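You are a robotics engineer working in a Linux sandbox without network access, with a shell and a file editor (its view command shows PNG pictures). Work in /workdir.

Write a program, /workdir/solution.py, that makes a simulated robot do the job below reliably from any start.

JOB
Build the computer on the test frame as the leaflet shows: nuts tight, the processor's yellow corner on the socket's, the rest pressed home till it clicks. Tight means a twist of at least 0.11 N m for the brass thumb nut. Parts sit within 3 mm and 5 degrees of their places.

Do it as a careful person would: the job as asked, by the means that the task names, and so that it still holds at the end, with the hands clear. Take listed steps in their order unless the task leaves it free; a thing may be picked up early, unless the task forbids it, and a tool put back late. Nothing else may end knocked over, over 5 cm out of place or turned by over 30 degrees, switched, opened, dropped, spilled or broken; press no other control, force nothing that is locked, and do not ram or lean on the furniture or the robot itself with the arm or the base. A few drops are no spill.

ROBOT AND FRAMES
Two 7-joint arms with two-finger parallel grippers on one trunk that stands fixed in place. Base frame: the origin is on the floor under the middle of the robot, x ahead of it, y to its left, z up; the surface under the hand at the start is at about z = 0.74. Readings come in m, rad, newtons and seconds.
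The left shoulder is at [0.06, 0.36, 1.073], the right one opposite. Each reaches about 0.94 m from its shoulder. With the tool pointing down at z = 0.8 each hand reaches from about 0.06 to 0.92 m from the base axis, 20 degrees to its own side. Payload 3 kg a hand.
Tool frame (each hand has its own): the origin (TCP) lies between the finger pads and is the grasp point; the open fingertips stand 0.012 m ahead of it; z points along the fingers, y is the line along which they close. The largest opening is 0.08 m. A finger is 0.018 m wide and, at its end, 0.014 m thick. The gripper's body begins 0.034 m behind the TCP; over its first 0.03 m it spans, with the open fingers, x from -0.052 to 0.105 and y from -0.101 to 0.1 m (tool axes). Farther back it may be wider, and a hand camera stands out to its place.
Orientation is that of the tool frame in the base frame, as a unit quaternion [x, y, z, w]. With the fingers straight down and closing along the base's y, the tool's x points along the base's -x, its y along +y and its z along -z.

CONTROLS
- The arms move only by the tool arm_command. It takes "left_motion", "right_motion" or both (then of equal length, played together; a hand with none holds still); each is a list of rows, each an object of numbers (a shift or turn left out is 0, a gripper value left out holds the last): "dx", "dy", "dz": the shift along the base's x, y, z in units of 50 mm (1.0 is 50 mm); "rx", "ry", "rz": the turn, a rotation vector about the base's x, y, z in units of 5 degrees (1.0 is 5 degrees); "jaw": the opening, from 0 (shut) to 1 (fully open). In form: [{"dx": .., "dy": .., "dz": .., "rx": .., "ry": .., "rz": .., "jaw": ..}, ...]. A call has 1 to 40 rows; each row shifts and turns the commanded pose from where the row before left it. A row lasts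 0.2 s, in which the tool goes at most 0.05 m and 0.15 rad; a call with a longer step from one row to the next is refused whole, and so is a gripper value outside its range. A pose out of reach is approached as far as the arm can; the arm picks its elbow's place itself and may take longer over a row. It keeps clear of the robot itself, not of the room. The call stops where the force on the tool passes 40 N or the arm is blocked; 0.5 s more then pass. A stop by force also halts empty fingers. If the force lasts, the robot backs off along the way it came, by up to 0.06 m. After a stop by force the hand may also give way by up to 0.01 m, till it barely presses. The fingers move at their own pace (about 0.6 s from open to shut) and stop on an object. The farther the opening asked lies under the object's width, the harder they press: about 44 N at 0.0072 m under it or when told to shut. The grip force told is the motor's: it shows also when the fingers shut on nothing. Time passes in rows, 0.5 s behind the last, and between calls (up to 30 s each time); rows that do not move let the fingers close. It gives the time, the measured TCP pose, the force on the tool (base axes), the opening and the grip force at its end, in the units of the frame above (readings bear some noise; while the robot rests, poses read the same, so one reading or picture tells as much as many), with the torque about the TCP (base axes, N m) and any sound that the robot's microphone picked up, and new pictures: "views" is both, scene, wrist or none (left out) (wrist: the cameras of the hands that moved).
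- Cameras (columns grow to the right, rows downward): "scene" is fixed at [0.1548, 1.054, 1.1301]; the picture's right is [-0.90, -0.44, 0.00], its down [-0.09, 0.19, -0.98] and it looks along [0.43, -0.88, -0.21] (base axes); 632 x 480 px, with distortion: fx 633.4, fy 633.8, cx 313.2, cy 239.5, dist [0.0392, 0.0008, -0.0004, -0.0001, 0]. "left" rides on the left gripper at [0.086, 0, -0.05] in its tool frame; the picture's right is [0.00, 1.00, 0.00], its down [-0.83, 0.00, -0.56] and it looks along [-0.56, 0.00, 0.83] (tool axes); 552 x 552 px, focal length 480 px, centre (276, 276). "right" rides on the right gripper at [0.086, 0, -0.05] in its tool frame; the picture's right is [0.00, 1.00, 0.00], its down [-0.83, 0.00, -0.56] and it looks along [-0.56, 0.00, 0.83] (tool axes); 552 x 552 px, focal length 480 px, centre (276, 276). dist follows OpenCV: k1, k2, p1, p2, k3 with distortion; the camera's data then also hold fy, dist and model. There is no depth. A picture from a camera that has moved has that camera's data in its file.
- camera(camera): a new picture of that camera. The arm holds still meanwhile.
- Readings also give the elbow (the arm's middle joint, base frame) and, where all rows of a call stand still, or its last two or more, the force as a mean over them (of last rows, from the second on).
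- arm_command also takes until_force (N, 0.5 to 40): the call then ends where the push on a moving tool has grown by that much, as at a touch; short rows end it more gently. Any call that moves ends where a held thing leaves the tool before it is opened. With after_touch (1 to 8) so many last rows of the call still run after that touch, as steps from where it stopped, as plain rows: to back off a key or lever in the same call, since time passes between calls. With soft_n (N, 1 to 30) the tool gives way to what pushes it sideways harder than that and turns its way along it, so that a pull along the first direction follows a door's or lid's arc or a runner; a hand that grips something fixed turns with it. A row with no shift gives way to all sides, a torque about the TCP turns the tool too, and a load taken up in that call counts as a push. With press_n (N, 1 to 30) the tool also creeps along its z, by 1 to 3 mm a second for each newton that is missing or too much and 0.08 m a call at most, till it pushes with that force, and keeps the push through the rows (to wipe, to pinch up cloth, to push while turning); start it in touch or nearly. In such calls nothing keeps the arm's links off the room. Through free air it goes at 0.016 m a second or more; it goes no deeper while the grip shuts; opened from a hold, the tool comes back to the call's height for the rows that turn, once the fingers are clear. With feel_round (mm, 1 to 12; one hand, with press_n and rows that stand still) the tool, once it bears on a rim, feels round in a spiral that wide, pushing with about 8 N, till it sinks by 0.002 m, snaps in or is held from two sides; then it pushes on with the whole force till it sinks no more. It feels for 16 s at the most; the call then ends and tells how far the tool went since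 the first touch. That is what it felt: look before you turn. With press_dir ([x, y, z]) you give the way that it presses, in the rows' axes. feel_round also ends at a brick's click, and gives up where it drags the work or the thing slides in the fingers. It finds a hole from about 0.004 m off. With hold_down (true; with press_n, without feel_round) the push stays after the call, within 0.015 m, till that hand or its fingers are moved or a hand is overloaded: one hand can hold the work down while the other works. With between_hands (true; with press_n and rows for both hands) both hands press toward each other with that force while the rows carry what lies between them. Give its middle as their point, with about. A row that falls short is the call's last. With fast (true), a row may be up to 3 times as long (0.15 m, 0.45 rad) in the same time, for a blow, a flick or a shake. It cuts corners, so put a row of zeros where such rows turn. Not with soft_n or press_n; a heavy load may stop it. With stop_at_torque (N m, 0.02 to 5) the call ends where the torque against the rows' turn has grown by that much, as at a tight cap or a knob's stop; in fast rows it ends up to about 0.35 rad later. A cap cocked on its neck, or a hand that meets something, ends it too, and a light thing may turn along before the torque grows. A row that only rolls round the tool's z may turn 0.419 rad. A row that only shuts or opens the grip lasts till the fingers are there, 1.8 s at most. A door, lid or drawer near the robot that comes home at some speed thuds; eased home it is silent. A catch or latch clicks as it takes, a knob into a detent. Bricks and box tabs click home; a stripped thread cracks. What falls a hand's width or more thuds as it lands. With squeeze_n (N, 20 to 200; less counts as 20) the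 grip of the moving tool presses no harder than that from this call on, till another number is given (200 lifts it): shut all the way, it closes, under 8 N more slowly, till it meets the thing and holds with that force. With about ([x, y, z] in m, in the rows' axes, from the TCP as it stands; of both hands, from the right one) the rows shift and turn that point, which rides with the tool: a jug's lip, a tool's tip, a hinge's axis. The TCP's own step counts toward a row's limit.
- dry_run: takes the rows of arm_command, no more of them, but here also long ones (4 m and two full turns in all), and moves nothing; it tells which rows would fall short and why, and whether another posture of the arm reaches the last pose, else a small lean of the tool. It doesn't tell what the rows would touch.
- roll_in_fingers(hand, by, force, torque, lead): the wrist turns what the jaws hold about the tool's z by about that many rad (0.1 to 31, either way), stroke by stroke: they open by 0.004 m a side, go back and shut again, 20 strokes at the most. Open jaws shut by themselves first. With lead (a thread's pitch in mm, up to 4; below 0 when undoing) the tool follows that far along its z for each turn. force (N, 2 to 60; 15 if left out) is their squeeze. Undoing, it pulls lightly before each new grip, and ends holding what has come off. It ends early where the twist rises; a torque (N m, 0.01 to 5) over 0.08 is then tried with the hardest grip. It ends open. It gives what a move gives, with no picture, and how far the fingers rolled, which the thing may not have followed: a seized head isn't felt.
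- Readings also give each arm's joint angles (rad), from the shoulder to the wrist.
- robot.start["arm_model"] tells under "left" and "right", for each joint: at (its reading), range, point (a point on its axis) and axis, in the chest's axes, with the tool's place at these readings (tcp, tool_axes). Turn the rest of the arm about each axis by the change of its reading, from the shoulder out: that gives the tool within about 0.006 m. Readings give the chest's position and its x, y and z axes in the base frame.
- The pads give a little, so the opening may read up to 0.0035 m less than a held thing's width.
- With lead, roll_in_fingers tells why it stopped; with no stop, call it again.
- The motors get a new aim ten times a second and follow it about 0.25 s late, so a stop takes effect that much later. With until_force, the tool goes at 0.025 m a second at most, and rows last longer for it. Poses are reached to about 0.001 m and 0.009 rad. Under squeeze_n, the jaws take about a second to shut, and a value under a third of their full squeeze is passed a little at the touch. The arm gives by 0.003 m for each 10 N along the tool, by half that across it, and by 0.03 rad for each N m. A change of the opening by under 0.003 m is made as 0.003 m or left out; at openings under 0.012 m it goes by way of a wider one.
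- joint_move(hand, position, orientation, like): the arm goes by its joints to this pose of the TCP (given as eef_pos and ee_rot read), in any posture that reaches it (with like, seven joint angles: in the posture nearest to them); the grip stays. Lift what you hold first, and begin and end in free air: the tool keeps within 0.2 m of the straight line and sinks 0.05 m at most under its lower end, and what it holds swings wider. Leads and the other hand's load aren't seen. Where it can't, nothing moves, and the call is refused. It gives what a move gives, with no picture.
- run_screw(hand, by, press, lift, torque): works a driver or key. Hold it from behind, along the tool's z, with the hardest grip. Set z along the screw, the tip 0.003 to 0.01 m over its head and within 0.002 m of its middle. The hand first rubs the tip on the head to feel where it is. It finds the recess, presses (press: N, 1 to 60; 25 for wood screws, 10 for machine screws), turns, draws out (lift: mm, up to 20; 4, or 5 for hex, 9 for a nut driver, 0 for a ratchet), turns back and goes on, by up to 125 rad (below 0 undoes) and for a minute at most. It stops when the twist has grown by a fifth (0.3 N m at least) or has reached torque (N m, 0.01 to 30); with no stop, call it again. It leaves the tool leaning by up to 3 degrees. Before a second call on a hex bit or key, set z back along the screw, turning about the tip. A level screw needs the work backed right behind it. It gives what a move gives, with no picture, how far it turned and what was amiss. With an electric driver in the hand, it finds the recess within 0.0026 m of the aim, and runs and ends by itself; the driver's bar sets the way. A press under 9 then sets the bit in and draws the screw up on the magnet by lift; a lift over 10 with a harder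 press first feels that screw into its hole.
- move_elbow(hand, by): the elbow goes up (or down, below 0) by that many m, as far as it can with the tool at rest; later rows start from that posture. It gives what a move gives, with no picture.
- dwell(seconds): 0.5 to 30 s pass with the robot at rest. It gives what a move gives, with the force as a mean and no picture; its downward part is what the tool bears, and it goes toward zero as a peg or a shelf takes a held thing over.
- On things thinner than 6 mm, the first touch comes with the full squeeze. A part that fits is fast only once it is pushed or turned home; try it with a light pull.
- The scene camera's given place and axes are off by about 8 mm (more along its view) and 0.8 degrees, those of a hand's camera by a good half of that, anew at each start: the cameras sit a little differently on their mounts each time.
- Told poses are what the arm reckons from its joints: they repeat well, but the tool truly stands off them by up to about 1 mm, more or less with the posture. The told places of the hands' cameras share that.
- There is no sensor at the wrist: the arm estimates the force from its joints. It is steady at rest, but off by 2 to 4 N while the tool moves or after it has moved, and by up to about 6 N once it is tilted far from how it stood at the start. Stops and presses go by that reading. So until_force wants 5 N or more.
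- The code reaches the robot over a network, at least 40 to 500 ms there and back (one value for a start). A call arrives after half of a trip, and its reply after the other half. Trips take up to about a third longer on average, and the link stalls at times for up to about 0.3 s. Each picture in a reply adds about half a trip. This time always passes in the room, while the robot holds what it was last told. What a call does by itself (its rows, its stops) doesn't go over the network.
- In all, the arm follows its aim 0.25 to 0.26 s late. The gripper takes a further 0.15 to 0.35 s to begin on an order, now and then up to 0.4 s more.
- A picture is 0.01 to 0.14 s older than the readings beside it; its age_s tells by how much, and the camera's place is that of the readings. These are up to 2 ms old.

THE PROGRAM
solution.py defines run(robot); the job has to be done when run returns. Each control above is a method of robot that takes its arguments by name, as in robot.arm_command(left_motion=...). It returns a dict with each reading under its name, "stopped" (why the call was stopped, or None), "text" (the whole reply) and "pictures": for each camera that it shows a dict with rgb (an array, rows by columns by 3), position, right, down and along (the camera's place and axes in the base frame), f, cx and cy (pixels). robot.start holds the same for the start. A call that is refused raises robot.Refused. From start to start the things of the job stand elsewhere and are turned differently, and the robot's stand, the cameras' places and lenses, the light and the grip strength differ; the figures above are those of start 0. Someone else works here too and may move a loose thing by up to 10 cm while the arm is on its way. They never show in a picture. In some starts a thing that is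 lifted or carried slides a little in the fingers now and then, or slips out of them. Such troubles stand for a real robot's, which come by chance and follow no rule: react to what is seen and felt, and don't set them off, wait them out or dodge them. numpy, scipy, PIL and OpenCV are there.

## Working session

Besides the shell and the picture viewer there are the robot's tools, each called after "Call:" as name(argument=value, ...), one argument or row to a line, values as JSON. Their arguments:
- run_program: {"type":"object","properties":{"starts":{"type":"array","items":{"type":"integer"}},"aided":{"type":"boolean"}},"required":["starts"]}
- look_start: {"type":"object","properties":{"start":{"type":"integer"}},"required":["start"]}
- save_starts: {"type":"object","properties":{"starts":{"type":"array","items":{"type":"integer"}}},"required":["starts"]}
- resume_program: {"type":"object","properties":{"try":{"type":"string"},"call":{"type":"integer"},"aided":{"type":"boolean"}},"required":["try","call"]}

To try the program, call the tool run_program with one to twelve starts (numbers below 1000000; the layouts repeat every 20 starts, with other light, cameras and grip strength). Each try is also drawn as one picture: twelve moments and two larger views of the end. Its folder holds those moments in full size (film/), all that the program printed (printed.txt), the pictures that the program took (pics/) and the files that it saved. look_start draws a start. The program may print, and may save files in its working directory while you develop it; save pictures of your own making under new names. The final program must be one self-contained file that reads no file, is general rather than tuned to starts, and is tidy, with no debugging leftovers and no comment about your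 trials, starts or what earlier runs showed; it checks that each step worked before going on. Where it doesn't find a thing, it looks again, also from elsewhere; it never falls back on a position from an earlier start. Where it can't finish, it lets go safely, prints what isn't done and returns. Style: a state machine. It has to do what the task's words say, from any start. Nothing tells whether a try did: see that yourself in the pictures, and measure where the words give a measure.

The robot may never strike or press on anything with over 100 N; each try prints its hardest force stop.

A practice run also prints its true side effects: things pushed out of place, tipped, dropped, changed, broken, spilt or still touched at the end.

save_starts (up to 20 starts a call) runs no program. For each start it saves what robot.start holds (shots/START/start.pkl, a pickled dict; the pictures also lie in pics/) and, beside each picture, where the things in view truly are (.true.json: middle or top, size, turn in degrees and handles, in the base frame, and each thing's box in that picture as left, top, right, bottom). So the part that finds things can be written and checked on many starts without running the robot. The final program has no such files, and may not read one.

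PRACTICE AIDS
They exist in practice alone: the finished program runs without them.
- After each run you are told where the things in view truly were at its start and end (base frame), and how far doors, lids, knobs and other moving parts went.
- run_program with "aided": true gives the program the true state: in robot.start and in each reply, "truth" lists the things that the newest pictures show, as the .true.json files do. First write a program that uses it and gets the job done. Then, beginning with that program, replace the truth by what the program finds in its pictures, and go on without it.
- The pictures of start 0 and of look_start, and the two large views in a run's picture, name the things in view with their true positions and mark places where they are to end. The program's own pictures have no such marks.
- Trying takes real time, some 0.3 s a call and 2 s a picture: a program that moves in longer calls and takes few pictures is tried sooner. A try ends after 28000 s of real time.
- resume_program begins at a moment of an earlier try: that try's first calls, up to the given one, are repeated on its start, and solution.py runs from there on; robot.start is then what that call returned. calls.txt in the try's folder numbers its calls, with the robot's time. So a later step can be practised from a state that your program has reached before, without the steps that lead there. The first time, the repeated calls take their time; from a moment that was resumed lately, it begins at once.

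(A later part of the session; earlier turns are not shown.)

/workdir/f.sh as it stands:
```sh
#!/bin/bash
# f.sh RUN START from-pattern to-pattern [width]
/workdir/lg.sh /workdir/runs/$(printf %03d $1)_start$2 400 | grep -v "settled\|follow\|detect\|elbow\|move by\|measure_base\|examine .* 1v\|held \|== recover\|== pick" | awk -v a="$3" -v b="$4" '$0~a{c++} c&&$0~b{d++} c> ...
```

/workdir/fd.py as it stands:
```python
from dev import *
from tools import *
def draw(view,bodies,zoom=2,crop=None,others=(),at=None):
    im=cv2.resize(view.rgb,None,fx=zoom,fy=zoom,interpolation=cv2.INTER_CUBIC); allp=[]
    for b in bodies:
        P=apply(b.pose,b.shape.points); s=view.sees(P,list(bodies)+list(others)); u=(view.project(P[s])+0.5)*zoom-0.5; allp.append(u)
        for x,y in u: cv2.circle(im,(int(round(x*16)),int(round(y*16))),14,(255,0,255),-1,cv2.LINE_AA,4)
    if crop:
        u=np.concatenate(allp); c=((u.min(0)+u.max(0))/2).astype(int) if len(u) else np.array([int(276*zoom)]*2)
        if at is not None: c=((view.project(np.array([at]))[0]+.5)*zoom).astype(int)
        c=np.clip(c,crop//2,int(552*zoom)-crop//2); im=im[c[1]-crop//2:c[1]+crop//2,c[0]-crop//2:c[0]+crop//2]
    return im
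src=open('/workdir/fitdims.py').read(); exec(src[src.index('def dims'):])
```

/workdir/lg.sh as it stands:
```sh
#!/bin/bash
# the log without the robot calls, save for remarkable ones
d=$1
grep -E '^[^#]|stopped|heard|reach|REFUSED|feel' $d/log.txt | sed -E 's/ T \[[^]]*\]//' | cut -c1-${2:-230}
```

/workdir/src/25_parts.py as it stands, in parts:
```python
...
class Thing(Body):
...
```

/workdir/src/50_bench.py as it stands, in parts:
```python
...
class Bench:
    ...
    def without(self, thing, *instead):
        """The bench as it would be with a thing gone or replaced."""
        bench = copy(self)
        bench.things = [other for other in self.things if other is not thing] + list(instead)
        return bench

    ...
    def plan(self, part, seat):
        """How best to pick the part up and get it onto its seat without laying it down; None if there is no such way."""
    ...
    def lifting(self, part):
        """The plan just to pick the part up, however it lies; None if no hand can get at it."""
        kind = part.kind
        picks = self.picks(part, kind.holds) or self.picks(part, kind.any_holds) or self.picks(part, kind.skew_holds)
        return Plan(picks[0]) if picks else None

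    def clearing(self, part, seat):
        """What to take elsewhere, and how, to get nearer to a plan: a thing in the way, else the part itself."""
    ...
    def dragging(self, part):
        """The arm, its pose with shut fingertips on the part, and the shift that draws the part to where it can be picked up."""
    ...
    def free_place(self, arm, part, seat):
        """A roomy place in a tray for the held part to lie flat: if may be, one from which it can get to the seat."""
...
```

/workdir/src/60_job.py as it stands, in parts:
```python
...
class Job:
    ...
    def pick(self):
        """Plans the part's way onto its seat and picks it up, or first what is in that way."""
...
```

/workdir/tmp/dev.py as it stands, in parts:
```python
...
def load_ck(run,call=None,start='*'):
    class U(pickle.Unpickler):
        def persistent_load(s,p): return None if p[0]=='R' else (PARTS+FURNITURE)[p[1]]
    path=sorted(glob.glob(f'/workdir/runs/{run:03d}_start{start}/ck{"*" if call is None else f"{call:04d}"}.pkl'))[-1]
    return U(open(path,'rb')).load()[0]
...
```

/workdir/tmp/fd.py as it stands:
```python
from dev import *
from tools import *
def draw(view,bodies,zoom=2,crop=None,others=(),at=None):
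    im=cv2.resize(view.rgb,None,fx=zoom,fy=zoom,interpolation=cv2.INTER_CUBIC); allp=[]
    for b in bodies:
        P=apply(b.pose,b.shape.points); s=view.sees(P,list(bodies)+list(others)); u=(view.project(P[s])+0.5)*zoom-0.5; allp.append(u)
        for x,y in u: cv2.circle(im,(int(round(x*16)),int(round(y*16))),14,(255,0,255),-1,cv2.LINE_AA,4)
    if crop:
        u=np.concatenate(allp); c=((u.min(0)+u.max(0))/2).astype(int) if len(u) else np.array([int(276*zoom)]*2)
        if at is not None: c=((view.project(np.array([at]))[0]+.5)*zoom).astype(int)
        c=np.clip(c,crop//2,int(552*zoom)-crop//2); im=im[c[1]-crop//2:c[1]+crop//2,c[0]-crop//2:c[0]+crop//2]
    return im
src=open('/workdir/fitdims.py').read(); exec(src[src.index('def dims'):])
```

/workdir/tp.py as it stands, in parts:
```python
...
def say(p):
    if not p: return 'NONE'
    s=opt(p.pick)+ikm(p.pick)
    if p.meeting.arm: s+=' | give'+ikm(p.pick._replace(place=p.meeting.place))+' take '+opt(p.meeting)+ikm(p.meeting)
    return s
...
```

```bash
cd /workdir; cat src/40_motion.py src/50_bench.py
```

```text
# ---------------------------------------------------------------- arms

WRIST_TRAVEL = 152.0
ARM_LENGTH, WRIST_OFFSET, HAND_LENGTH = 0.712, 0.088, 0.2104
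FOLDED, CRAMPED = 0.26, 0.31    # from shoulder to wrist: the least, and where the elbow has to swing in


class Arm:
    """One arm, moved to absolute poses, with what it holds."""

    def __init__(self, robot, side):
        self.robot, self.side = robot, side
        self.sign = 1 if side == "left" else -1
        self.shoulder = np.array(robot.start["arm_model"][side]["point"][0]) + robot.start["chest position"]
        self.clicked = self.calibrated = self.jammed = False
        self.load = self.hold = self.grip = self.likeness = None
        self.note(robot.start)
        self.aim, self.mount = self.pose, Mount(self.picture, self.pose)

    def note(self, reply):
        side = self.side
        self.pose = pose(reply[side + "_eef_pos"], Rotation.from_quat(reply[side + "_ee_rot"]).as_matrix())
        self.force, self.opening = np.array(reply[side + "_force"]), reply[side + "_grip_width"]
        self.joints, self.elbow = np.array(reply[side + "_joint angles"]), np.array(reply[side + "_elbow"])
        self.text, self.stopped, self.picture = reply["text"], reply["stopped"], reply["pictures"].get(side)
        for sound in re.findall(r"snap|pop", " ".join(re.findall(r"heard:.*", self.text))):
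            self.clicked = sound == "snap"
        if self.load:
            self.load.pose = self.pose @ self.grip

    def azimuth(self, tool):
        return heading(tool[:3, 3] - self.shoulder)

    def wrist(self, tool):
        """The yaw of a tool pose, counted from the middle of the wrist's travel."""
        return wrap(tool_yaw(tool) - self.azimuth(tool) + 45 * self.sign)

    def stretch(self, tool):
        """The share of the arm's length that a tool pose needs."""
        x, y, z = self.span(tool) @ tool[:3, :3]
        return np.hypot(np.hypot(x, y) - WRIST_OFFSET, z) / ARM_LENGTH

    def span(self, tool):
        """The way from the shoulder to the wrist."""
        return tool[:3, 3] - HAND_LENGTH * tool[:3, 2] - self.shoulder

    def cramped(self, tool):
        return np.linalg.norm(self.span(tool)[:2]) < CRAMPED

    def reaches(self, tool):
        x, y, _ = (0.27 * UP - 0.65 * self.span(tool)) @ tool[:3, :3]
        rolls = [self.wrist(tool), self.wrist(tool) - 60 * self.sign * self.cramped(tool), wrap(heading([x, y]) + 45 * self.sign)]
        return np.linalg.norm(self.span(tool)) >= FOLDED and self.stretch(tool) < 1 and np.abs(rolls).max() < WRIST_TRAVEL

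    def unfolded(self, tool):
        """The tool pose, moved out from the shoulder if the arm cannot fold up so far."""
        span = self.span(tool)
        scale = np.sqrt(max(FOLDED ** 2 - span[2] ** 2, 0)) / np.linalg.norm(span[:2])
        return shifted(tool, span * [1, 1, 0] * max(scale - 1, 0))

    def holds(self, width):
        """Whether the fingers stand as on a thing of that width, or on a somewhat narrower step of it."""
        return max(min(width - 4.5 * MM, 0.7 * width), width / 3) < self.opening < width + 2 * MM

    @property
    def shut(self):
        return self.opening < 0.7 * MM

    def play(self, path, jaw=None, **options):
        """Runs rows through these poses. False if the call ended early."""
        steps = []
        for start, goal in zip([self.aim] + path, path):
            twist = difference(goal, start)
            count = int(np.linalg.norm(twist[:3]) / 0.049) + 1
            row = dict(zip(("dx", "dy", "dz", "rx", "ry", "rz"), (twist / spread(50, 50, 50, 5, 5, 5) / count).tolist()))
            if jaw is not None:
                row["jaw"] = float(np.clip(jaw / FULL_OPENING, 0, 1))
            steps += [(row, nudged(start, twist * (k + 1) / count)) for k in range(count)]
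        for first in range(0, len(steps), 40):
            rows, places = zip(*steps[first:first + 40])
            self.note(self.robot.arm_command(**{self.side + "_motion": list(rows)}, **options))
            self.aim, self.jammed = places[-1], "out of reach" in self.text
            if self.stopped or self.jammed:
                self.aim = self.pose
                return False
        if "press_n" in options:
            self.aim = self.pose
        elif np.linalg.norm(self.force) < 5 and not options:
            self.aim = shifted(self.aim, (self.pose[:3, 3] - self.aim[:3, 3]) / 2)
        return True

    def path(self, start, goals, step=0.04):
        """Straight ways through the goals, turning the way round that the wrist allows."""
        way = []
        for goal in goals:
            yaw = self.wrist(goal) - self.wrist(start) + wrap(self.azimuth(goal) - self.azimuth(start))
            rest = Rotation.from_matrix(turn("z", -yaw) @ goal[:3, :3] @ start[:3, :3].T).as_rotvec()
            shift = goal[:3, 3] - start[:3, 3]
            count = int(max(np.linalg.norm(shift) / step, (abs(np.radians(yaw)) + np.linalg.norm(rest)) / 0.14)) + 1
            way += [pose(start[:3, 3] + shift * s, turn("z", yaw * s) @ spin(rest * s) @ start[:3, :3])
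                    for s in np.arange(1, count + 1) / count] + [goal]
            start = goal
        return [self.unfolded(place) for place in way]

    def move(self, *goals, step=0.04, **options):
        if not self.play(self.path(self.aim, goals, step), **options):
            raise Trouble(f"the {self.side} hand was stopped on its way")

    def settle(self, goal, points=np.zeros((1, 3)), within=0.7 * MM):
        """Corrects the tool's pose till the points (in its frame) are where the goal has them."""
        goal = self.unfolded(goal)
        for _ in range(8):
            if np.linalg.norm((apply(goal, points) - apply(self.pose, points))[:, :2], axis=1).max() < within:
                break
            self.move(goal)

    def set_jaws(self, opening):
        self.play([self.aim], jaw=opening)

    def press(self, force, rows=12, **options):
        """Creeps down till the hand bears on something with that force."""
        self.play([self.aim] * rows, press_n=force, press_dir=[0, 0, -1], **options)

    def roll(self, angle, torque):
        """One stroke on a thumb nut: how far the fingers rolled, and whether they met the torque."""
        self.note(self.robot.roll_in_fingers(hand=self.side, by=angle, force=15, torque=torque, lead=THREAD_LEAD))
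        self.aim = self.pose
        rolled = re.search(r"fingers rolled: (-?[\d.]+)", self.text)
        return float(rolled[1]) if rolled else 0.0, "rose to the torque" in self.text

    def roll_to(self, goal):
        """Rolls the open hand round its own axis, then makes up the rest of the way."""
        angle = np.radians(self.wrist(self.aim) - self.wrist(goal))
        shares = np.linspace(0, 1, int(abs(angle) / 0.4) + 2)[1:]
        if not self.play([self.aim @ pose(rotation=spin(UP * angle * share)) for share in shares] + [goal, goal]):
            raise Trouble(f"the {self.side} hand was stopped on its way")

    def swing(self, goal):
        """Goes by the joints to a tool pose that points down, into the arm's plain posture, if it can."""
        pan, roll = np.radians([-self.sign * self.azimuth(goal), self.sign * self.wrist(goal) - 45])
        like = np.array([pan - 0.3, self.joints[1], 0.3, self.joints[3], 0.2, 0.8, roll])
        with suppress(self.robot.Refused):
            self.note(self.robot.joint_move(hand=self.side, position=goal[:3, 3].tolist(), like=like.tolist(),
                                            orientation=Rotation.from_matrix(goal[:3, :3]).as_quat().tolist()))
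            self.aim, self.jammed = self.pose, False

    def untwist(self, roomy):
        """Brings the upper arm back to its plain posture, or without room for that just the elbow back up."""
        if self.cramped(self.pose) or tilt(self.pose) < 130:
            return
        aside = turn("z", heading(self.span(self.pose)))[:, 1]
        if roomy and not -0.3 < self.joints[2] < 0.8:
            self.swing(self.aim)
        elif abs((self.elbow - self.shoulder) @ aside) > 0.15:
            self.note(self.robot.move_elbow(hand=self.side, by=0.3))

    def look(self):
        self.note(self.robot.arm_command(**{self.side + "_motion": [{}]}, views="wrist"))
        return View(self.picture, self.pose, self.mount, self.opening)

    def viewpoint(self, target, distance, rotation, above=0.0):
        """The tool pose from which a point shows in the picture's middle, or so many degrees above it."""
        ray = self.mount.told[:3, :3] @ turn("x", above)[:, 2]
        return pose(target - rotation @ (self.mount.told[:3, 3] + distance * ray), rotation)


# ---------------------------------------------------------------- the bench

TABLE_HEIGHT = 0.74
TRAVEL_GAP = 12 * MM
ELBOW_ROOM = 0.38

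Option = namedtuple("Option", "cost arm hold opening place")
NO_OPTION = Option(np.inf, None, None, None, None)
Plan = namedtuple("Plan", "pick meeting seating", defaults=[NO_OPTION] * 2)


def cheapest(options):
    return min(options, key=lambda option: option.cost, default=NO_OPTION)


def feasible(options):
    return sorted((option for option in options if option.cost < np.inf), key=lambda option: option.cost)


class Bench:
    """What is known to be on the table, and how the hands get about among it."""

    def __init__(self, robot):
        self.arms = [Arm(robot, side) for side in ("left", "right")]
        self.table, self.ground = TABLE_HEIGHT, UNEXPLORED
        self.things = []
        self.chance, self.whim = np.random.default_rng(0), 0.0

    def other(self, arm):
        return self.arms[arm is self.arms[0]]

    def all(self, kind):
        return [thing for thing in self.things if thing.kind is kind]

    def sure(self, kind):
        return [thing for thing in self.all(kind) if thing.score >= SURE]

    def forget(self, thing):
        self.things = [other for other in self.things if other is not thing]

    def without(self, thing, *instead):
        """The bench as it would be with a thing gone or replaced."""
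        bench = copy(self)
        bench.things = [other for other in self.things if other is not thing] + list(instead)
        return bench

    def around(self, arm, *without):
        """Everything but this arm's hand, its load and the things named."""
        other = self.other(arm)
        return [Body(hand_shape(other.opening), other.pose)] + [thing for thing in self.things if thing not in (arm.load, *without)]

    def fixed(self, *without):
        """The table and what is on it, but for the things named."""
        return [Body(self.ground, pose(UP * self.table))] + [thing for thing in self.things if thing not in without]

    def room(self, arm, tool, opening=None):
        """The least gap round the hand and its load at a tool pose."""
        moving = [(hand_shape(max(arm.opening, opening or 0)).solids, tool)]
        if arm.load:
            moving.append((arm.load.shape.solids, tool @ arm.grip))
        bodies = self.around(arm)[:1] + self.fixed(arm.load)
        return min(gaps(*solids, body).min() for body in bodies for solids in moving)

    # ------------------------------------------------------------ choosing holds

    def option(self, arm, hold, place, part, giver=()):
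        """The best opening for the fingers round the part if it stands at place, and how awkward that is."""
        tool = place @ hold.pose
        if tool[2, 2] > -0.7 or not arm.reaches(tool):
            return NO_OPTION
        widest = hand_shape(FULL_OPENING).solids
        bodies = [body for body in [*self.fixed(part), *giver] if gaps(widest, tool, body, UP * 0.06).min() < 0.04]
        cost = hold.cost + 0.1 * (arm.wrist(tool) / WRIST_TRAVEL) ** 4 + 0.3 * arm.stretch(tool) ** 12
        across, unseen = -arm.sign * tool[1, 3] - 0.15, apply(inverse(hold.pose), part.shape.points)[:, 0].max() - 0.07
        cost += 0.2 * arm.cramped(tool) + 3 * max(across, 0) + 10 * max(unseen, 0) + self.whim * self.chance.random()
        options = []
        for margin in np.array([6, 4, 2.5, 1.6]) * MM:
            opening = min(hold.width + 2 * margin, FULL_OPENING)
            room = [gaps(hand_shape(opening).solids, tool, body, way_out(tool) * 0.06) for body in bodies]
            options.append(Option(cost + crowding(np.concatenate(room + [[margin, margin]])), arm, hold, opening, place))
        return cheapest(options)

    def seating(self, held, part, seat):
        """The best of the part's like turns on its seat, sooner the one that it has."""
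        options = []
        for k in range(part.kind.turns):
            option = self.option(held.arm, held.hold, seat @ offset(yaw=360 * k / part.kind.turns), part)
            if option.cost < np.inf:
                options.append(option._replace(cost=option.cost + abs(difference(option.place, held.place)[5]) / 15))
        return cheapest(options)

    def direct(self, pick, part, seat):
        return Plan(pick, seating=self.seating(pick, part, seat))

    def relayed(self, pick, part, seat):
        """The plan in which the part, held from its side, is shown about upright to the other hand."""
        giver, taker, options = pick.arm, self.other(pick.arm), []
        rise = 90 - tilt(pick.hold.pose)
        if rise < -25:
            return Plan(pick)
        rotation = turn("z", -90 * giver.sign) @ turn("y", max(rise - 15, 0)) @ turn("z", -heading(pick.hold.pose[:3, 2]))
        for shift in product((-0.04, -0.1), (0.0, 0.08, 0.16, -0.08), (0.2, 0.25)):
            place = pose(seat[:3, 3] * [1, 1, 0] + UP * self.table + shift, rotation)
            hand = Body(hand_shape(pick.hold.width), place @ pick.hold.pose)
            if giver.reaches(hand.pose) and giver.stretch(hand.pose) < 0.95:
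                if all(gaps(hand.shape.solids, hand.pose, body).min() > 0.025 for body in self.fixed(part)):
                    options += [self.option(taker, hold, place, part, [hand]) for hold in part.kind.holds]
            if cheapest(options).cost < 1 + pick.hold.cost:
                break
        for meeting in feasible(options)[:8]:
            seating = self.seating(meeting, part, seat)
            if seating.cost < np.inf:
                return Plan(pick, meeting, seating._replace(cost=meeting.cost + seating.cost))
        return Plan(pick)

    def picks(self, part, holds):
        return feasible([self.option(arm, hold, part.pose, part) for arm in self.arms for hold in holds])

    def plan(self, part, seat):
        """How best to pick the part up and get it onto its seat without laying it down; None if there is no such way."""
        def ways():
            yield self.direct, part.kind.holds
            yield self.relayed, part.kind.holds
            yield self.relayed, part.kind.giving_holds * int(tilt(part.pose) > 30)

        for planner, holds in ways():
            plans = (planner(pick, part, seat) for pick in self.picks(part, holds))
            plans = list(islice((plan for plan in plans if plan.seating.arm), 10))
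            if plans:
                return min(plans, key=lambda plan: plan.pick.cost + plan.seating.cost)
        return None

    def lifting(self, part):
        """The plan just to pick the part up, however it lies; None if no hand can get at it."""
        kind = part.kind
        picks = self.picks(part, kind.holds) or self.picks(part, kind.any_holds) or self.picks(part, kind.skew_holds)
        return Plan(picks[0]) if picks else None

    def clearing(self, part, seat):
        """What to take elsewhere, and how, to get nearer to a plan: a thing in the way, else the part itself."""
        loose = [thing for thing in self.things if thing.kind in PARTS and thing is not part and thing.score]
        near = [thing for thing in loose if thing.kind not in SLOTTED or tilt(thing.pose) > 30]
        near = sorted(near, key=lambda thing: gaps(part.shape.solids, part.pose, thing).min())[:3]
        blockers = [thing for thing in near if self.without(thing).plan(part, seat)]
        for thing in chain(blockers, [part], (thing for thing in near if self.without(thing).lifting(part))):
            if plan := self.lifting(thing):
                return thing, plan
        return part, None

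    def dragging(self, part):
        """The arm, its pose with shut fingertips on the part, and the shift that draws the part to where it can be picked up."""
        bodies, lifted, choices = self.fixed(part), raised(part.pose, 1.5 * MM), []
        front = min(thing.pose[0, 3] for thing in self.things if thing.kind not in PARTS) - 0.09

        def room(solids, place, sweep):
            return np.concatenate([gaps(solids, place, body, sweep) for body in bodies])

        over = part.middle + UP * 0.2
        depth = distances(apply(inverse(part.pose), over), -part.pose[2:3, :3], part.shape.solids, 0)[0]
        tips, aligned = over + UP * (12 * MM - depth), heading(min(squared(part.pose[:3, :3]).T, key=lambda axis: abs(axis[2])))
        least = np.minimum(room(part.shape.solids, lifted, np.zeros(3)), MM) - 0.5 * MM
        for length, angle in product((0.025, 0.05, 0.08, 0.12), aligned + np.arange(0, 360, 45)):
            shift = length * turn("z", angle)[:, 0]
            moved = Thing(part.kind, shifted(part.pose, shift))
            if moved.middle[0] > min(front, part.middle[0] - 0.01) and (room(part.shape.solids, lifted, shift) > least).all():
                for pick in self.without(part).picks(moved, part.kind.holds + part.kind.any_holds)[:1]:
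                    for arm, yaw in product(self.arms, aligned + np.arange(0, 360, 45)):
                        tool, hand = pose(tips, facing(yaw)), hand_shape(0).solids
                        if arm.reaches(tool) and arm.reaches(shifted(tool, shift)):
                            crowded = crowding(np.r_[room(hand, tool, shift), room(hand, tool, UP * 0.06)])
                            choices.append((pick.cost + crowded + 10 * length + arm.stretch(tool), arm, tool, shift))
        cost, *choice = min(choices, key=lambda choice: choice[0], default=[np.inf])
        if cost == np.inf:
            raise Trouble(f"no hand can get at the {part.kind.name}")
        return choice

    def free_place(self, arm, part, seat):
        """A roomy place in a tray for the held part to lie flat: if may be, one from which it can get to the seat."""
        options, bodies, held = [], self.fixed(part), part.pose[:3, :3]
        along = heading(min(squared(held).T, key=lambda axis: abs(axis[2])))
        for tray, yaw, askew in product(self.all(BOARD_TRAY) + self.all(PARTS_TRAY), (0, 90, -90, 180), (False, True)):
            yaw += wrap(heading(tray.pose[:3, 0]) - along, 90)
            rest = resting(part.shape, turn("z", yaw) @ (held if askew else squared(held)))
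            drop = max((FLOOR + 1) * MM - Body(hand_shape(arm.hold.width + 8 * MM), rest @ arm.hold.pose).foot, 0)
            for x, y in product(np.arange(-90, 91, 30), np.arange(-110, 111, 27.5)):
                place = shifted(rest, (tray.pose @ offset(x, y))[:3, 3])
                room = [gaps(part.shape.solids, raised(place, 2 * MM), body, UP * 0.1) for body in bodies]
                cost = crowding(np.concatenate(room) / 5) + max(either.stretch(place @ arm.hold.pose) for either in self.arms) ** 8
                if cost < np.inf:
                    option = self.option(arm, arm.hold, raised(place, drop), part)
                    options.append(option._replace(cost=option.cost + cost + abs(yaw) / 900 + 10 * askew + 100 * drop, place=place))
        for option in feasible(options)[:30] * (seat is not None):
            laid = Thing(part.kind, option.place)
            if self.without(part, laid).plan(laid, seat):
                return option
        return cheapest(options)

    # ------------------------------------------------------------ getting about

    def carry(self, arm, goal, opening=None):
        """Takes the hand, with what it holds, up, across and down to the goal, as low as is safe."""
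        start = arm.aim
        low, high = sorted((start[2, 3], goal[2, 3]))
        for height, detour in product([*high + np.arange(0, 0.36, 0.01), *np.arange(high, low, -0.03)[1:], low], (0.0, 0.12)):
            up, over = raised(start, max(height - start[2, 3], 0)), raised(goal, height - goal[2, 3])
            across = [shifted(up, [-detour, 0, 0]), shifted(over, [-detour, 0, 0])] * (detour > 0) + [over]
            if all(arm.stretch(p) < 1 and self.room(arm, p, opening) > TRAVEL_GAP for p in [up] + arm.path(up, across)):
                if opening is not None and height > start[2, 3]:
                    arm.move(up)
                    up = arm.aim
                arm.move(up, *across, goal, jaw=opening)
                return arm.untwist(not arm.load and self.room(arm, goal) > 0.07)
        raise Trouble(f"there is no free way for the {arm.side} hand")

    def above(self, arm, tool, opening=None):
        """The tool pose, or the nearest above it with room all round."""
        for height in np.arange(0, 0.2, 0.005):
            if self.room(arm, raised(tool, height), opening) > TRAVEL_GAP:
                return raised(tool, height)
        raise Trouble(f"there is no room for the {arm.side} hand")

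    def berth(self, arm, beside, height=0.24):
        """Where the hand waits, off to its own side of a place."""
        spot = [np.clip(beside[0], 0.42, 0.5), beside[1] + (ELBOW_ROOM + 0.04) * arm.sign, self.table + height]
        return self.above(arm, pose(spot, facing(0)))

    def park(self, arm, beside):
        """Takes the hand off to its own side of a place, unless it is there."""
        if (arm.pose[1, 3] - beside[1]) * arm.sign < ELBOW_ROOM:
            self.carry(arm, self.berth(arm, beside))

    def straighten(self, arm):
        """Gets an arm that points sideways, or is bent to a joint's end, up and back into its plain posture."""
        beside = max(self.other(arm).pose[:3, 3], np.zeros(3), key=lambda spot: spot[1] * arm.sign)
        arm.play(arm.path(arm.aim, [raised(arm.aim, max(self.table + 0.24 - arm.aim[2, 3], 0))]))
        if arm.pose[2, 3] > self.table + 0.17:
            arm.swing(self.berth(arm, beside, 0.3))

    def make_way(self, arm, target):
        """Gets the other hand, if it is empty, out of this one's way to the target."""
        if not self.other(arm).load:
            self.park(self.other(arm), target)

    def travel(self, arm, tool, opening=None):
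        """Takes the hand to the tool pose, or as near above it as there is room; close to the shoulder, from farther out."""
        self.make_way(arm, tool[:3, 3])
        if arm.cramped(tool) and not arm.load and (arm.joints[2] < -0.3 or not arm.cramped(arm.pose) and apart(tool, arm.pose) > 0.15):
            porch = np.r_[arm.shoulder[:2], self.table + 0.22] + turn("z", arm.azimuth(tool))[:, 0] * (CRAMPED + 0.07)
            self.carry(arm, self.above(arm, pose(porch, facing(tool_yaw(tool))), opening), opening)
        self.carry(arm, self.above(arm, tool, opening), opening)

    def vantage(self, arm, target, distance, yaw=0.0, lean=34.0):
        """The free pose in easy reach, most like the one asked for, from which the camera looks at the target."""
        self.make_way(arm, target)
        turns = product((0, 30, -30, 60, -60, 90, -90, 135, -135, 180), (0, -12, -24, -36, -48), (1, 0.85, 1.2))
        for swing, tip, scale in sorted(turns, key=lambda t: abs(t[0]) / 60 - t[1] / 12 + 8 * abs(t[2] - 1)):
            tool = arm.viewpoint(target, distance * scale, facing(yaw + swing, lean + tip))
            if arm.reaches(tool) and 0.31 < arm.stretch(tool) < 0.97 and self.room(arm, tool, FULL_OPENING) > 2 * TRAVEL_GAP:
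                return tool
        return None
```

```bash
cd /workdir; cat t2.py t_pl.py tp.py; cat stub_drop3.py; ls runs | tail -20
```

```text
from t_pl import *
for a in[(41,576,203),(41,919,202),(41,781,211)]:
    j=load_ck(*a); b=j.bench; p=j.part
    pl=b.plan(p,j.seat) or b.lifting(p); arm=pl.pick.arm; arm.hold=pl.pick.hold
    print(a,say(pl),[(t.kind.name,fmt(t.pose)) for t in b.things if t.kind in TRAYS])
    bodies,held=b.fixed(p),p.pose[:3,:3]; n=[0,0,0,0]
    for tray, yaw, askew in product(b.all(BOARD_TRAY) + b.all(PARTS_TRAY), (0, 90, -90), (False, True)):
        rest = resting(p.shape, turn("z", yaw) @ (held if askew else squared(held)))
        for x, y in product(np.arange(-90, 91, 30), np.arange(-110, 111, 27.5)):
            place = shifted(rest, (tray.pose @ offset(x, y))[:3, 3])
            room = [gaps(p.shape.solids, raised(place, 2 * MM), body, UP * 0.1) for body in bodies]
            n[0]+=1
            if np.concatenate(room).min()>0:
                n[1]+=1; tool=place@arm.hold.pose
                if arm.reaches(tool):
                    n[2]+=1; g=min(gaps(hand_shape(arm.hold.width+.004).solids,tool,body).min() for body in bodies); n[3]+=g>0
    print(n,g if n[2] else '',b.free_place(arm,p,j.seat).cost)
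from tp import *
def dbg(run,call,st):
    j=load_ck(run,call,st); b=j.bench; p=j.part; kind=p.kind
    print('---',st,kind.name,fmt(p.pose),'foot',round(p.foot*1e3,1),'mid',np.round(p.middle*1e3),[(t.kind.name[-6:],round(gaps(p.shape.solids,p.pose,t).min()*1e3,1)) for t in b.things if t is not p])
    for nm_,H in(('holds',kind.holds),('giving',kind.giving_holds),('any',kind.any_holds),('skew',kind.skew_holds)):
        down=[h for h in H if (p.pose@h.pose)[2,2]<-.7]; P=b.picks(p,H); print(nm_,len(H),len(down),len(P),[(o.arm.side[0],round(o.cost,1),np.round(o.hold.pose[:3,3]*1e3).tolist(),round(o.hold.width*1e3)) for o in P[:4]])
    return j
if __name__=='__main__':
  for a in eval(sys.argv[1]): j=dbg(*a); t=time.time(); print('plan',say(j.bench.plan(j.part,j.seat)),time.time()-t)
from ik import *
K={k.name:k for k in PARTS}
def opt(o): return f'{o.arm.side[0]} c{o.cost:.1f} rise {90-tilt(o.hold.pose):.0f}{"xyz"[np.abs(o.hold.pose[:3,1]).argmax()]} lean {180-tilt(o.place@o.hold.pose):.0f}' if o.cost<np.inf else '-'
def ikm(o): m=ik_margin(o.arm.side,o.place@o.hold.pose); return '' if m[0]>.15 else f' IK!{m[0]:.2f} j{m[1]}'
def say(p):
    if not p: return 'NONE'
    s=opt(p.pick)+ikm(p.pick)
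    if p.meeting.arm: s+=' | give'+ikm(p.pick._replace(place=p.meeting.place))+' take '+opt(p.meeting)+ikm(p.meeting)
    return s
def ck(start,kind):
    for f in sorted(glob.glob(f'runs/034_start{start}/ck*.pkl')):
        j=load_ck(34,int(f[-8:-4]),start)
        if j.todo[0][0] is kind and j.base is not None and j.part is not None and not any(a.load for a in j.bench.arms): return j
if __name__=='__main__':
  rs=np.random.default_rng(int(sys.argv[2]))
  for name in sys.argv[1].split(','):
    kind=[k for k in PARTS if name in k.name][-1]
    for start in (40,47,52):
        j=ck(start,kind); b=j.bench; home=j.part.pose[:3,3]; b.forget(j.part)
        for a in b.arms: a.hold=None
        faces={'side':turn('y',90),'side2':turn('x',90),'flip':turn('x',180),'up':np.eye(3)}
        use={NUT:['side','side','flip'],PROCESSOR:['flip','up'],COOLER:['side','side2','flip'],SINK:['side','flip'],FAN:['flip','side'],POWER:['side2'],MEMORY:['side','side'],CARD:['side2','side2']}[kind]
        for f in use:
            while True:
                s=rs.uniform(0,1); at=home*(1-s)+j.seat[:3,3]*s+rs.normal(size=3)*.03
                R=turn('z',rs.uniform(0,360))@faces[f]@turn('z',180*rs.integers(2)); t=Thing(kind,pose(rotation=R)); t.pose=shifted(resting(t.shape,R,0),[*at[:2],.84])
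                while min(gaps(t.shape.solids,raised(t.pose,-.0005),o).min() for o in b.fixed())>0: t.pose=raised(t.pose,-.0005)
                if t.middle[2]<.80: break
            t.score=.5; bb=b.without(None,t); t0=time.time(); p=bb.plan(t,j.seat); out=say(p)
            if not p:
                try:
                    th,p=bb.clearing(t,j.seat); out=f'aside {th.kind.name[-6:] if th is not t else ""} {"" if p.pick.hold.square else "skew "}'+say(p)
                    if th is t:
                        arm=p.pick.arm; arm.hold=p.pick.hold; o=bb.free_place(arm,t,j.seat)
                        if o.cost<np.inf: l=Thing(kind,o.place); out+=' => '+say(bb.without(t,l).plan(l,j.seat))
                        else: out+=' NO PLACE'
                except Trouble as e: out='NO PICK'
            print(start,name,f,np.round(t.middle*1e3),out,f'{time.time()-t0:.0f}s',flush=True)
import sys,os,re; sys.path.insert(0,'/workdir')
import live
from live import *
start=int(re.search(r'start(\d+)',os.getcwd())[1]); rng=np.random.default_rng(start)
SETS=[[SINK,MEMORY,CARD],[COOLER,POWER,CARD],[PROCESSOR,FAN,MEMORY],[FAN,MEMORY,CARD]]
DROPS=list(SETS[start%4])
ins,choose,fin=Job.insert,Job.choose,Job.finish
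def chooser(j):
    st=choose(j)
    j.todo=[t for t in j.todo if t[0] is not NUT]
    return st if j.todo else State.FINISH
def finisher(j):
    if len(j.todo)>1 and j.todo[0][0] is not BOARD and not any(a.load for a in j.bench.arms):
        log('!! GAVE UP',j.todo.pop(0)[0].name); j.part=None; return State.CHOOSE
    return fin(j)
def drop(j):
    b,arm,part=j.bench,j.arm,j.part; kind=part.kind
    if kind not in DROPS: return ins(j)
    DROPS.remove(kind)
    goal=raised(j.base.pose@j.on_base@inverse(arm.grip),(kind.rim+45)*MM)
    s=rng.uniform(0.1,1); T=shifted(goal,(arm.pose[:3,3]-goal[:3,3])*[1,1,0]*(1-s)); way=goal[:3,3]-arm.pose[:3,3]; way[2]=0
    T=pose(T[:3,3],facing(tool_yaw(arm.pose)+s*(arm.wrist(goal)-arm.wrist(arm.pose)))); b.travel(arm,T)
    arm.load=None; arm.play(arm.path(arm.aim,[shifted(arm.aim,way/np.linalg.norm(way)*.025)],.005),jaw=min(arm.opening+.012,.08))
    b.forget(part); log('DROPPED',kind.name,round(s,2)); raise Trouble('TEST DROP')
Job.insert=drop; Job.choose=chooser; Job.finish=finisher
for f,n in((drop,'insert'),(chooser,'choose'),(finisher,'finish')): f.__name__=n
run=live.harness(aided=False)
035_start20
035_start23
035_start24
035_start29
036_start60
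036_start61
036_start62
036_start73
040_start201
040_start213
040_start215
040_start218
041_start202
041_start203
041_start204
041_start205
041_start206
041_start208
041_start209
041_start211
```

```bash
cd /workdir; export OMP_NUM_THREADS=1; cat > t6.py <<'E'
from t_pl import *
for a in[(41,576,203),(41,919,202),(41,781,211)]:
    j=load_ck(*a); b=j.bench; p=j.part; t=time.time()
    pl=b.plan(p,j.seat) or b.lifting(p); arm=pl.pick.arm; arm.hold=pl.pick.hold
    print(a,p.kind.name,say(pl),f'{time.time()-t:.0f}s'); t=time.time()
    o=b.free_place(arm,p,j.seat); print('  free',o.cost,fmt(o.place) if o.arm else '',f'{time.time()-t:.0f}s')
    if o.arm: l=Thing(p.kind,o.place); print('  then',say(b.without(p,l).plan(l,j.seat)))
for a in[(41,577,211),(41,564,208),(41,596,204)]:
    j=load_ck(*a); b=j.bench; p=j.part; t=time.time()
    print(a,p.kind.name,fmt(p.pose),say(b.plan(p,j.seat)),f'{time.time()-t:.0f}s'); t=time.time()
    th,pl=b.clearing(p,j.seat); print('  clear',th.kind.name,say(pl),f'{time.time()-t:.0f}s'); t=time.time()
    try:
        arm,tool,shift=b.dragging(p); print('  drag',arm.side,fmt(tool),np.round(shift*1e3),f'{time.time()-t:.0f}s')
    except Trouble as e: print('  ',e,f'{time.time()-t:.0f}s')
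E
timeout 550 python3 t6.py
```

```text
(41, 576, 203) memory module r c3.4 rise -20z lean 14 14s
  free 5.897711338165432 440.16 201.50 747.25 / -5.17 90.00 0.00 3s
  then l c2.4 rise 0z lean 0 | give take r c0.9 rise -90x lean 0
(41, 919, 202) memory module r c3.1 rise 0z lean 1 3s
  free 5.479084456099292 528.99 307.00 747.25 / -3.44 90.00 0.00 4s
  then l c2.9 rise 0z lean 15 | give take r c0.7 rise -90x lean 0
(41, 781, 211) graphics card r c1.6 rise 0z lean 21 | give take l c0.3 rise -90y lean 0 3s
  free 5.098218318989384 516.15 295.58 752.70 / -95.00 0.00 90.00 2s
  then l c1.7 rise 0z lean 20 | give take r c0.5 rise -90y lean 0
(41, 577, 211) memory module 460.80 -125.04 744.09 / 147.48 -89.74 117.07 NONE 1s
  clear memory module NONE 3s
  drag right 462.38 -108.49 758.86 / -140.45 0.00 180.00 [-39. -32.   0.] 11s
(41, 564, 208) memory module 374.22 -323.27 742.96 / -85.77 -89.11 -2.39 NONE 0s
  clear memory module NONE 2s
  drag right 373.68 -306.66 758.02 / -88.15 0.00 180.00 [120.   4.   0.] 6s
(41, 596, 204) graphics card 370.16 -317.68 745.25 / -179.12 1.04 74.01 NONE 0s
  clear graphics card NONE 3s
   no hand can get at the graphics card 3s
```

```bash
cd /workdir; export OMP_NUM_THREADS=1; python3 t_pl.py "[(41,596,204)]"; ./f.sh 41 204 "DROPPED graphics" "END" 200 | tail -30; cat tv.py
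```

```text
--- 204 graphics card 370.16 -317.68 745.25 / -179.12 1.04 74.01 foot 740.1 mid [ 370. -283.  755.] [('mputer', np.float64(-0.7)), ('t tray', np.float64(-0.1)), ('d tray', np.float64(234.5)), ('eaflet', np.float64(146.0))]
holds 10 0 0 []
giving 307 75 0 []
any 569 146 0 []
skew 1167 136 0 []
plan NONE 0.5661687850952148
DROPPED graphics card 0.66
!! TROUBLE insert TEST DROP
== find:graphics card try 1 call 579
    track 3 [[ 370. -283.  756.] t74 0.43] [[ 367. -268.  762.] t104 0.29]
    track 6 [[ 370. -283.  755.] t74 0.39] [[ 356. -283.  754.] t74 0.26]
!! TROUBLE pick no hand can get at the graphics card
== find:graphics card try 2 call 596
    track 3 [[ 369. -283.  756.] t74 0.45] [[ 365. -255.  774.] t121 0.27]
    track 6 [[ 370. -283.  755.] t74 0.40] [[ 369. -305.  752.] t83 0.24]
!! TROUBLE pick no hand can get at the graphics card
== find:graphics card try 3 call 613
    track 3 [[ 370. -283.  756.] t74 0.43] [[ 367. -269.  763.] t105 0.30]
    track 6 [[ 370. -283.  755.] t74 0.40] [[ 370. -306.  751.] t82 0.25]
!! TROUBLE pick no hand can get at the graphics card
== find:graphics card try 4 call 631
    track 3 [[ 369. -283.  756.] t73 0.44] [[ 369. -257.  778.] t114 0.26]
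from fd import *
run,st=int(sys.argv[1]),int(sys.argv[2]); S,V,j=run_views(run,st)
calls=eval(sys.argv[3]); idx=[i for i,s in enumerate(S) if s['call'] in calls]; ims=[]
for i in idx[:12]:
    im=cv2.resize(np.asarray(S[i]['rgb']),(460,460),interpolation=cv2.INTER_AREA).copy(); cv2.putText(im,f"#{S[i]['call']} s{i} {S[i]['hand'][0]} {np.round(S[i]['tool'][:3,3]*1e3).astype(int)}",(2,14),0,.5,(255,0,255)); ims.append(im)
mont(ims,min(4,len(ims)),'tmp/a.png')
```

```bash
cd /workdir; export OMP_NUM_THREADS=1; python3 tv.py 41 204 "list(range(579,597))"
```

```text
Traceback (most recent call last):
  File "/workdir/tv.py", line 2, in <module>
    run,st=int(sys.argv[1]),int(sys.argv[2]); S,V,j=run_views(run,st)
                                                    ~~~~~~~~~^^^^^^^^
  File "/workdir/dev.py", line 55, in run_views
    j=load_ck(run,None,start); M={a.side:a.mount for a in j.bench.arms}; S=shots(run) if start=='*' else shots_of(run,start)
                                                                                                         ~~~~~~~~^^^^^^^^^^^
  File "/workdir/dev.py", line 57, in shots_of
    def shots_of(run,start): return pickle.load(open(f'/workdir/runs/{run:03d}_start{start}/shots.pkl','rb'))
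                                                ~~~~^^^^^^^^^^^^^^^^^^^^^^^^^^^^^^^^^^^^^^^^^^^^^^^^^^^^^^^^
FileNotFoundError: [Errno 2] No such file or directory: '/workdir/runs/041_start204/shots.pkl'
```

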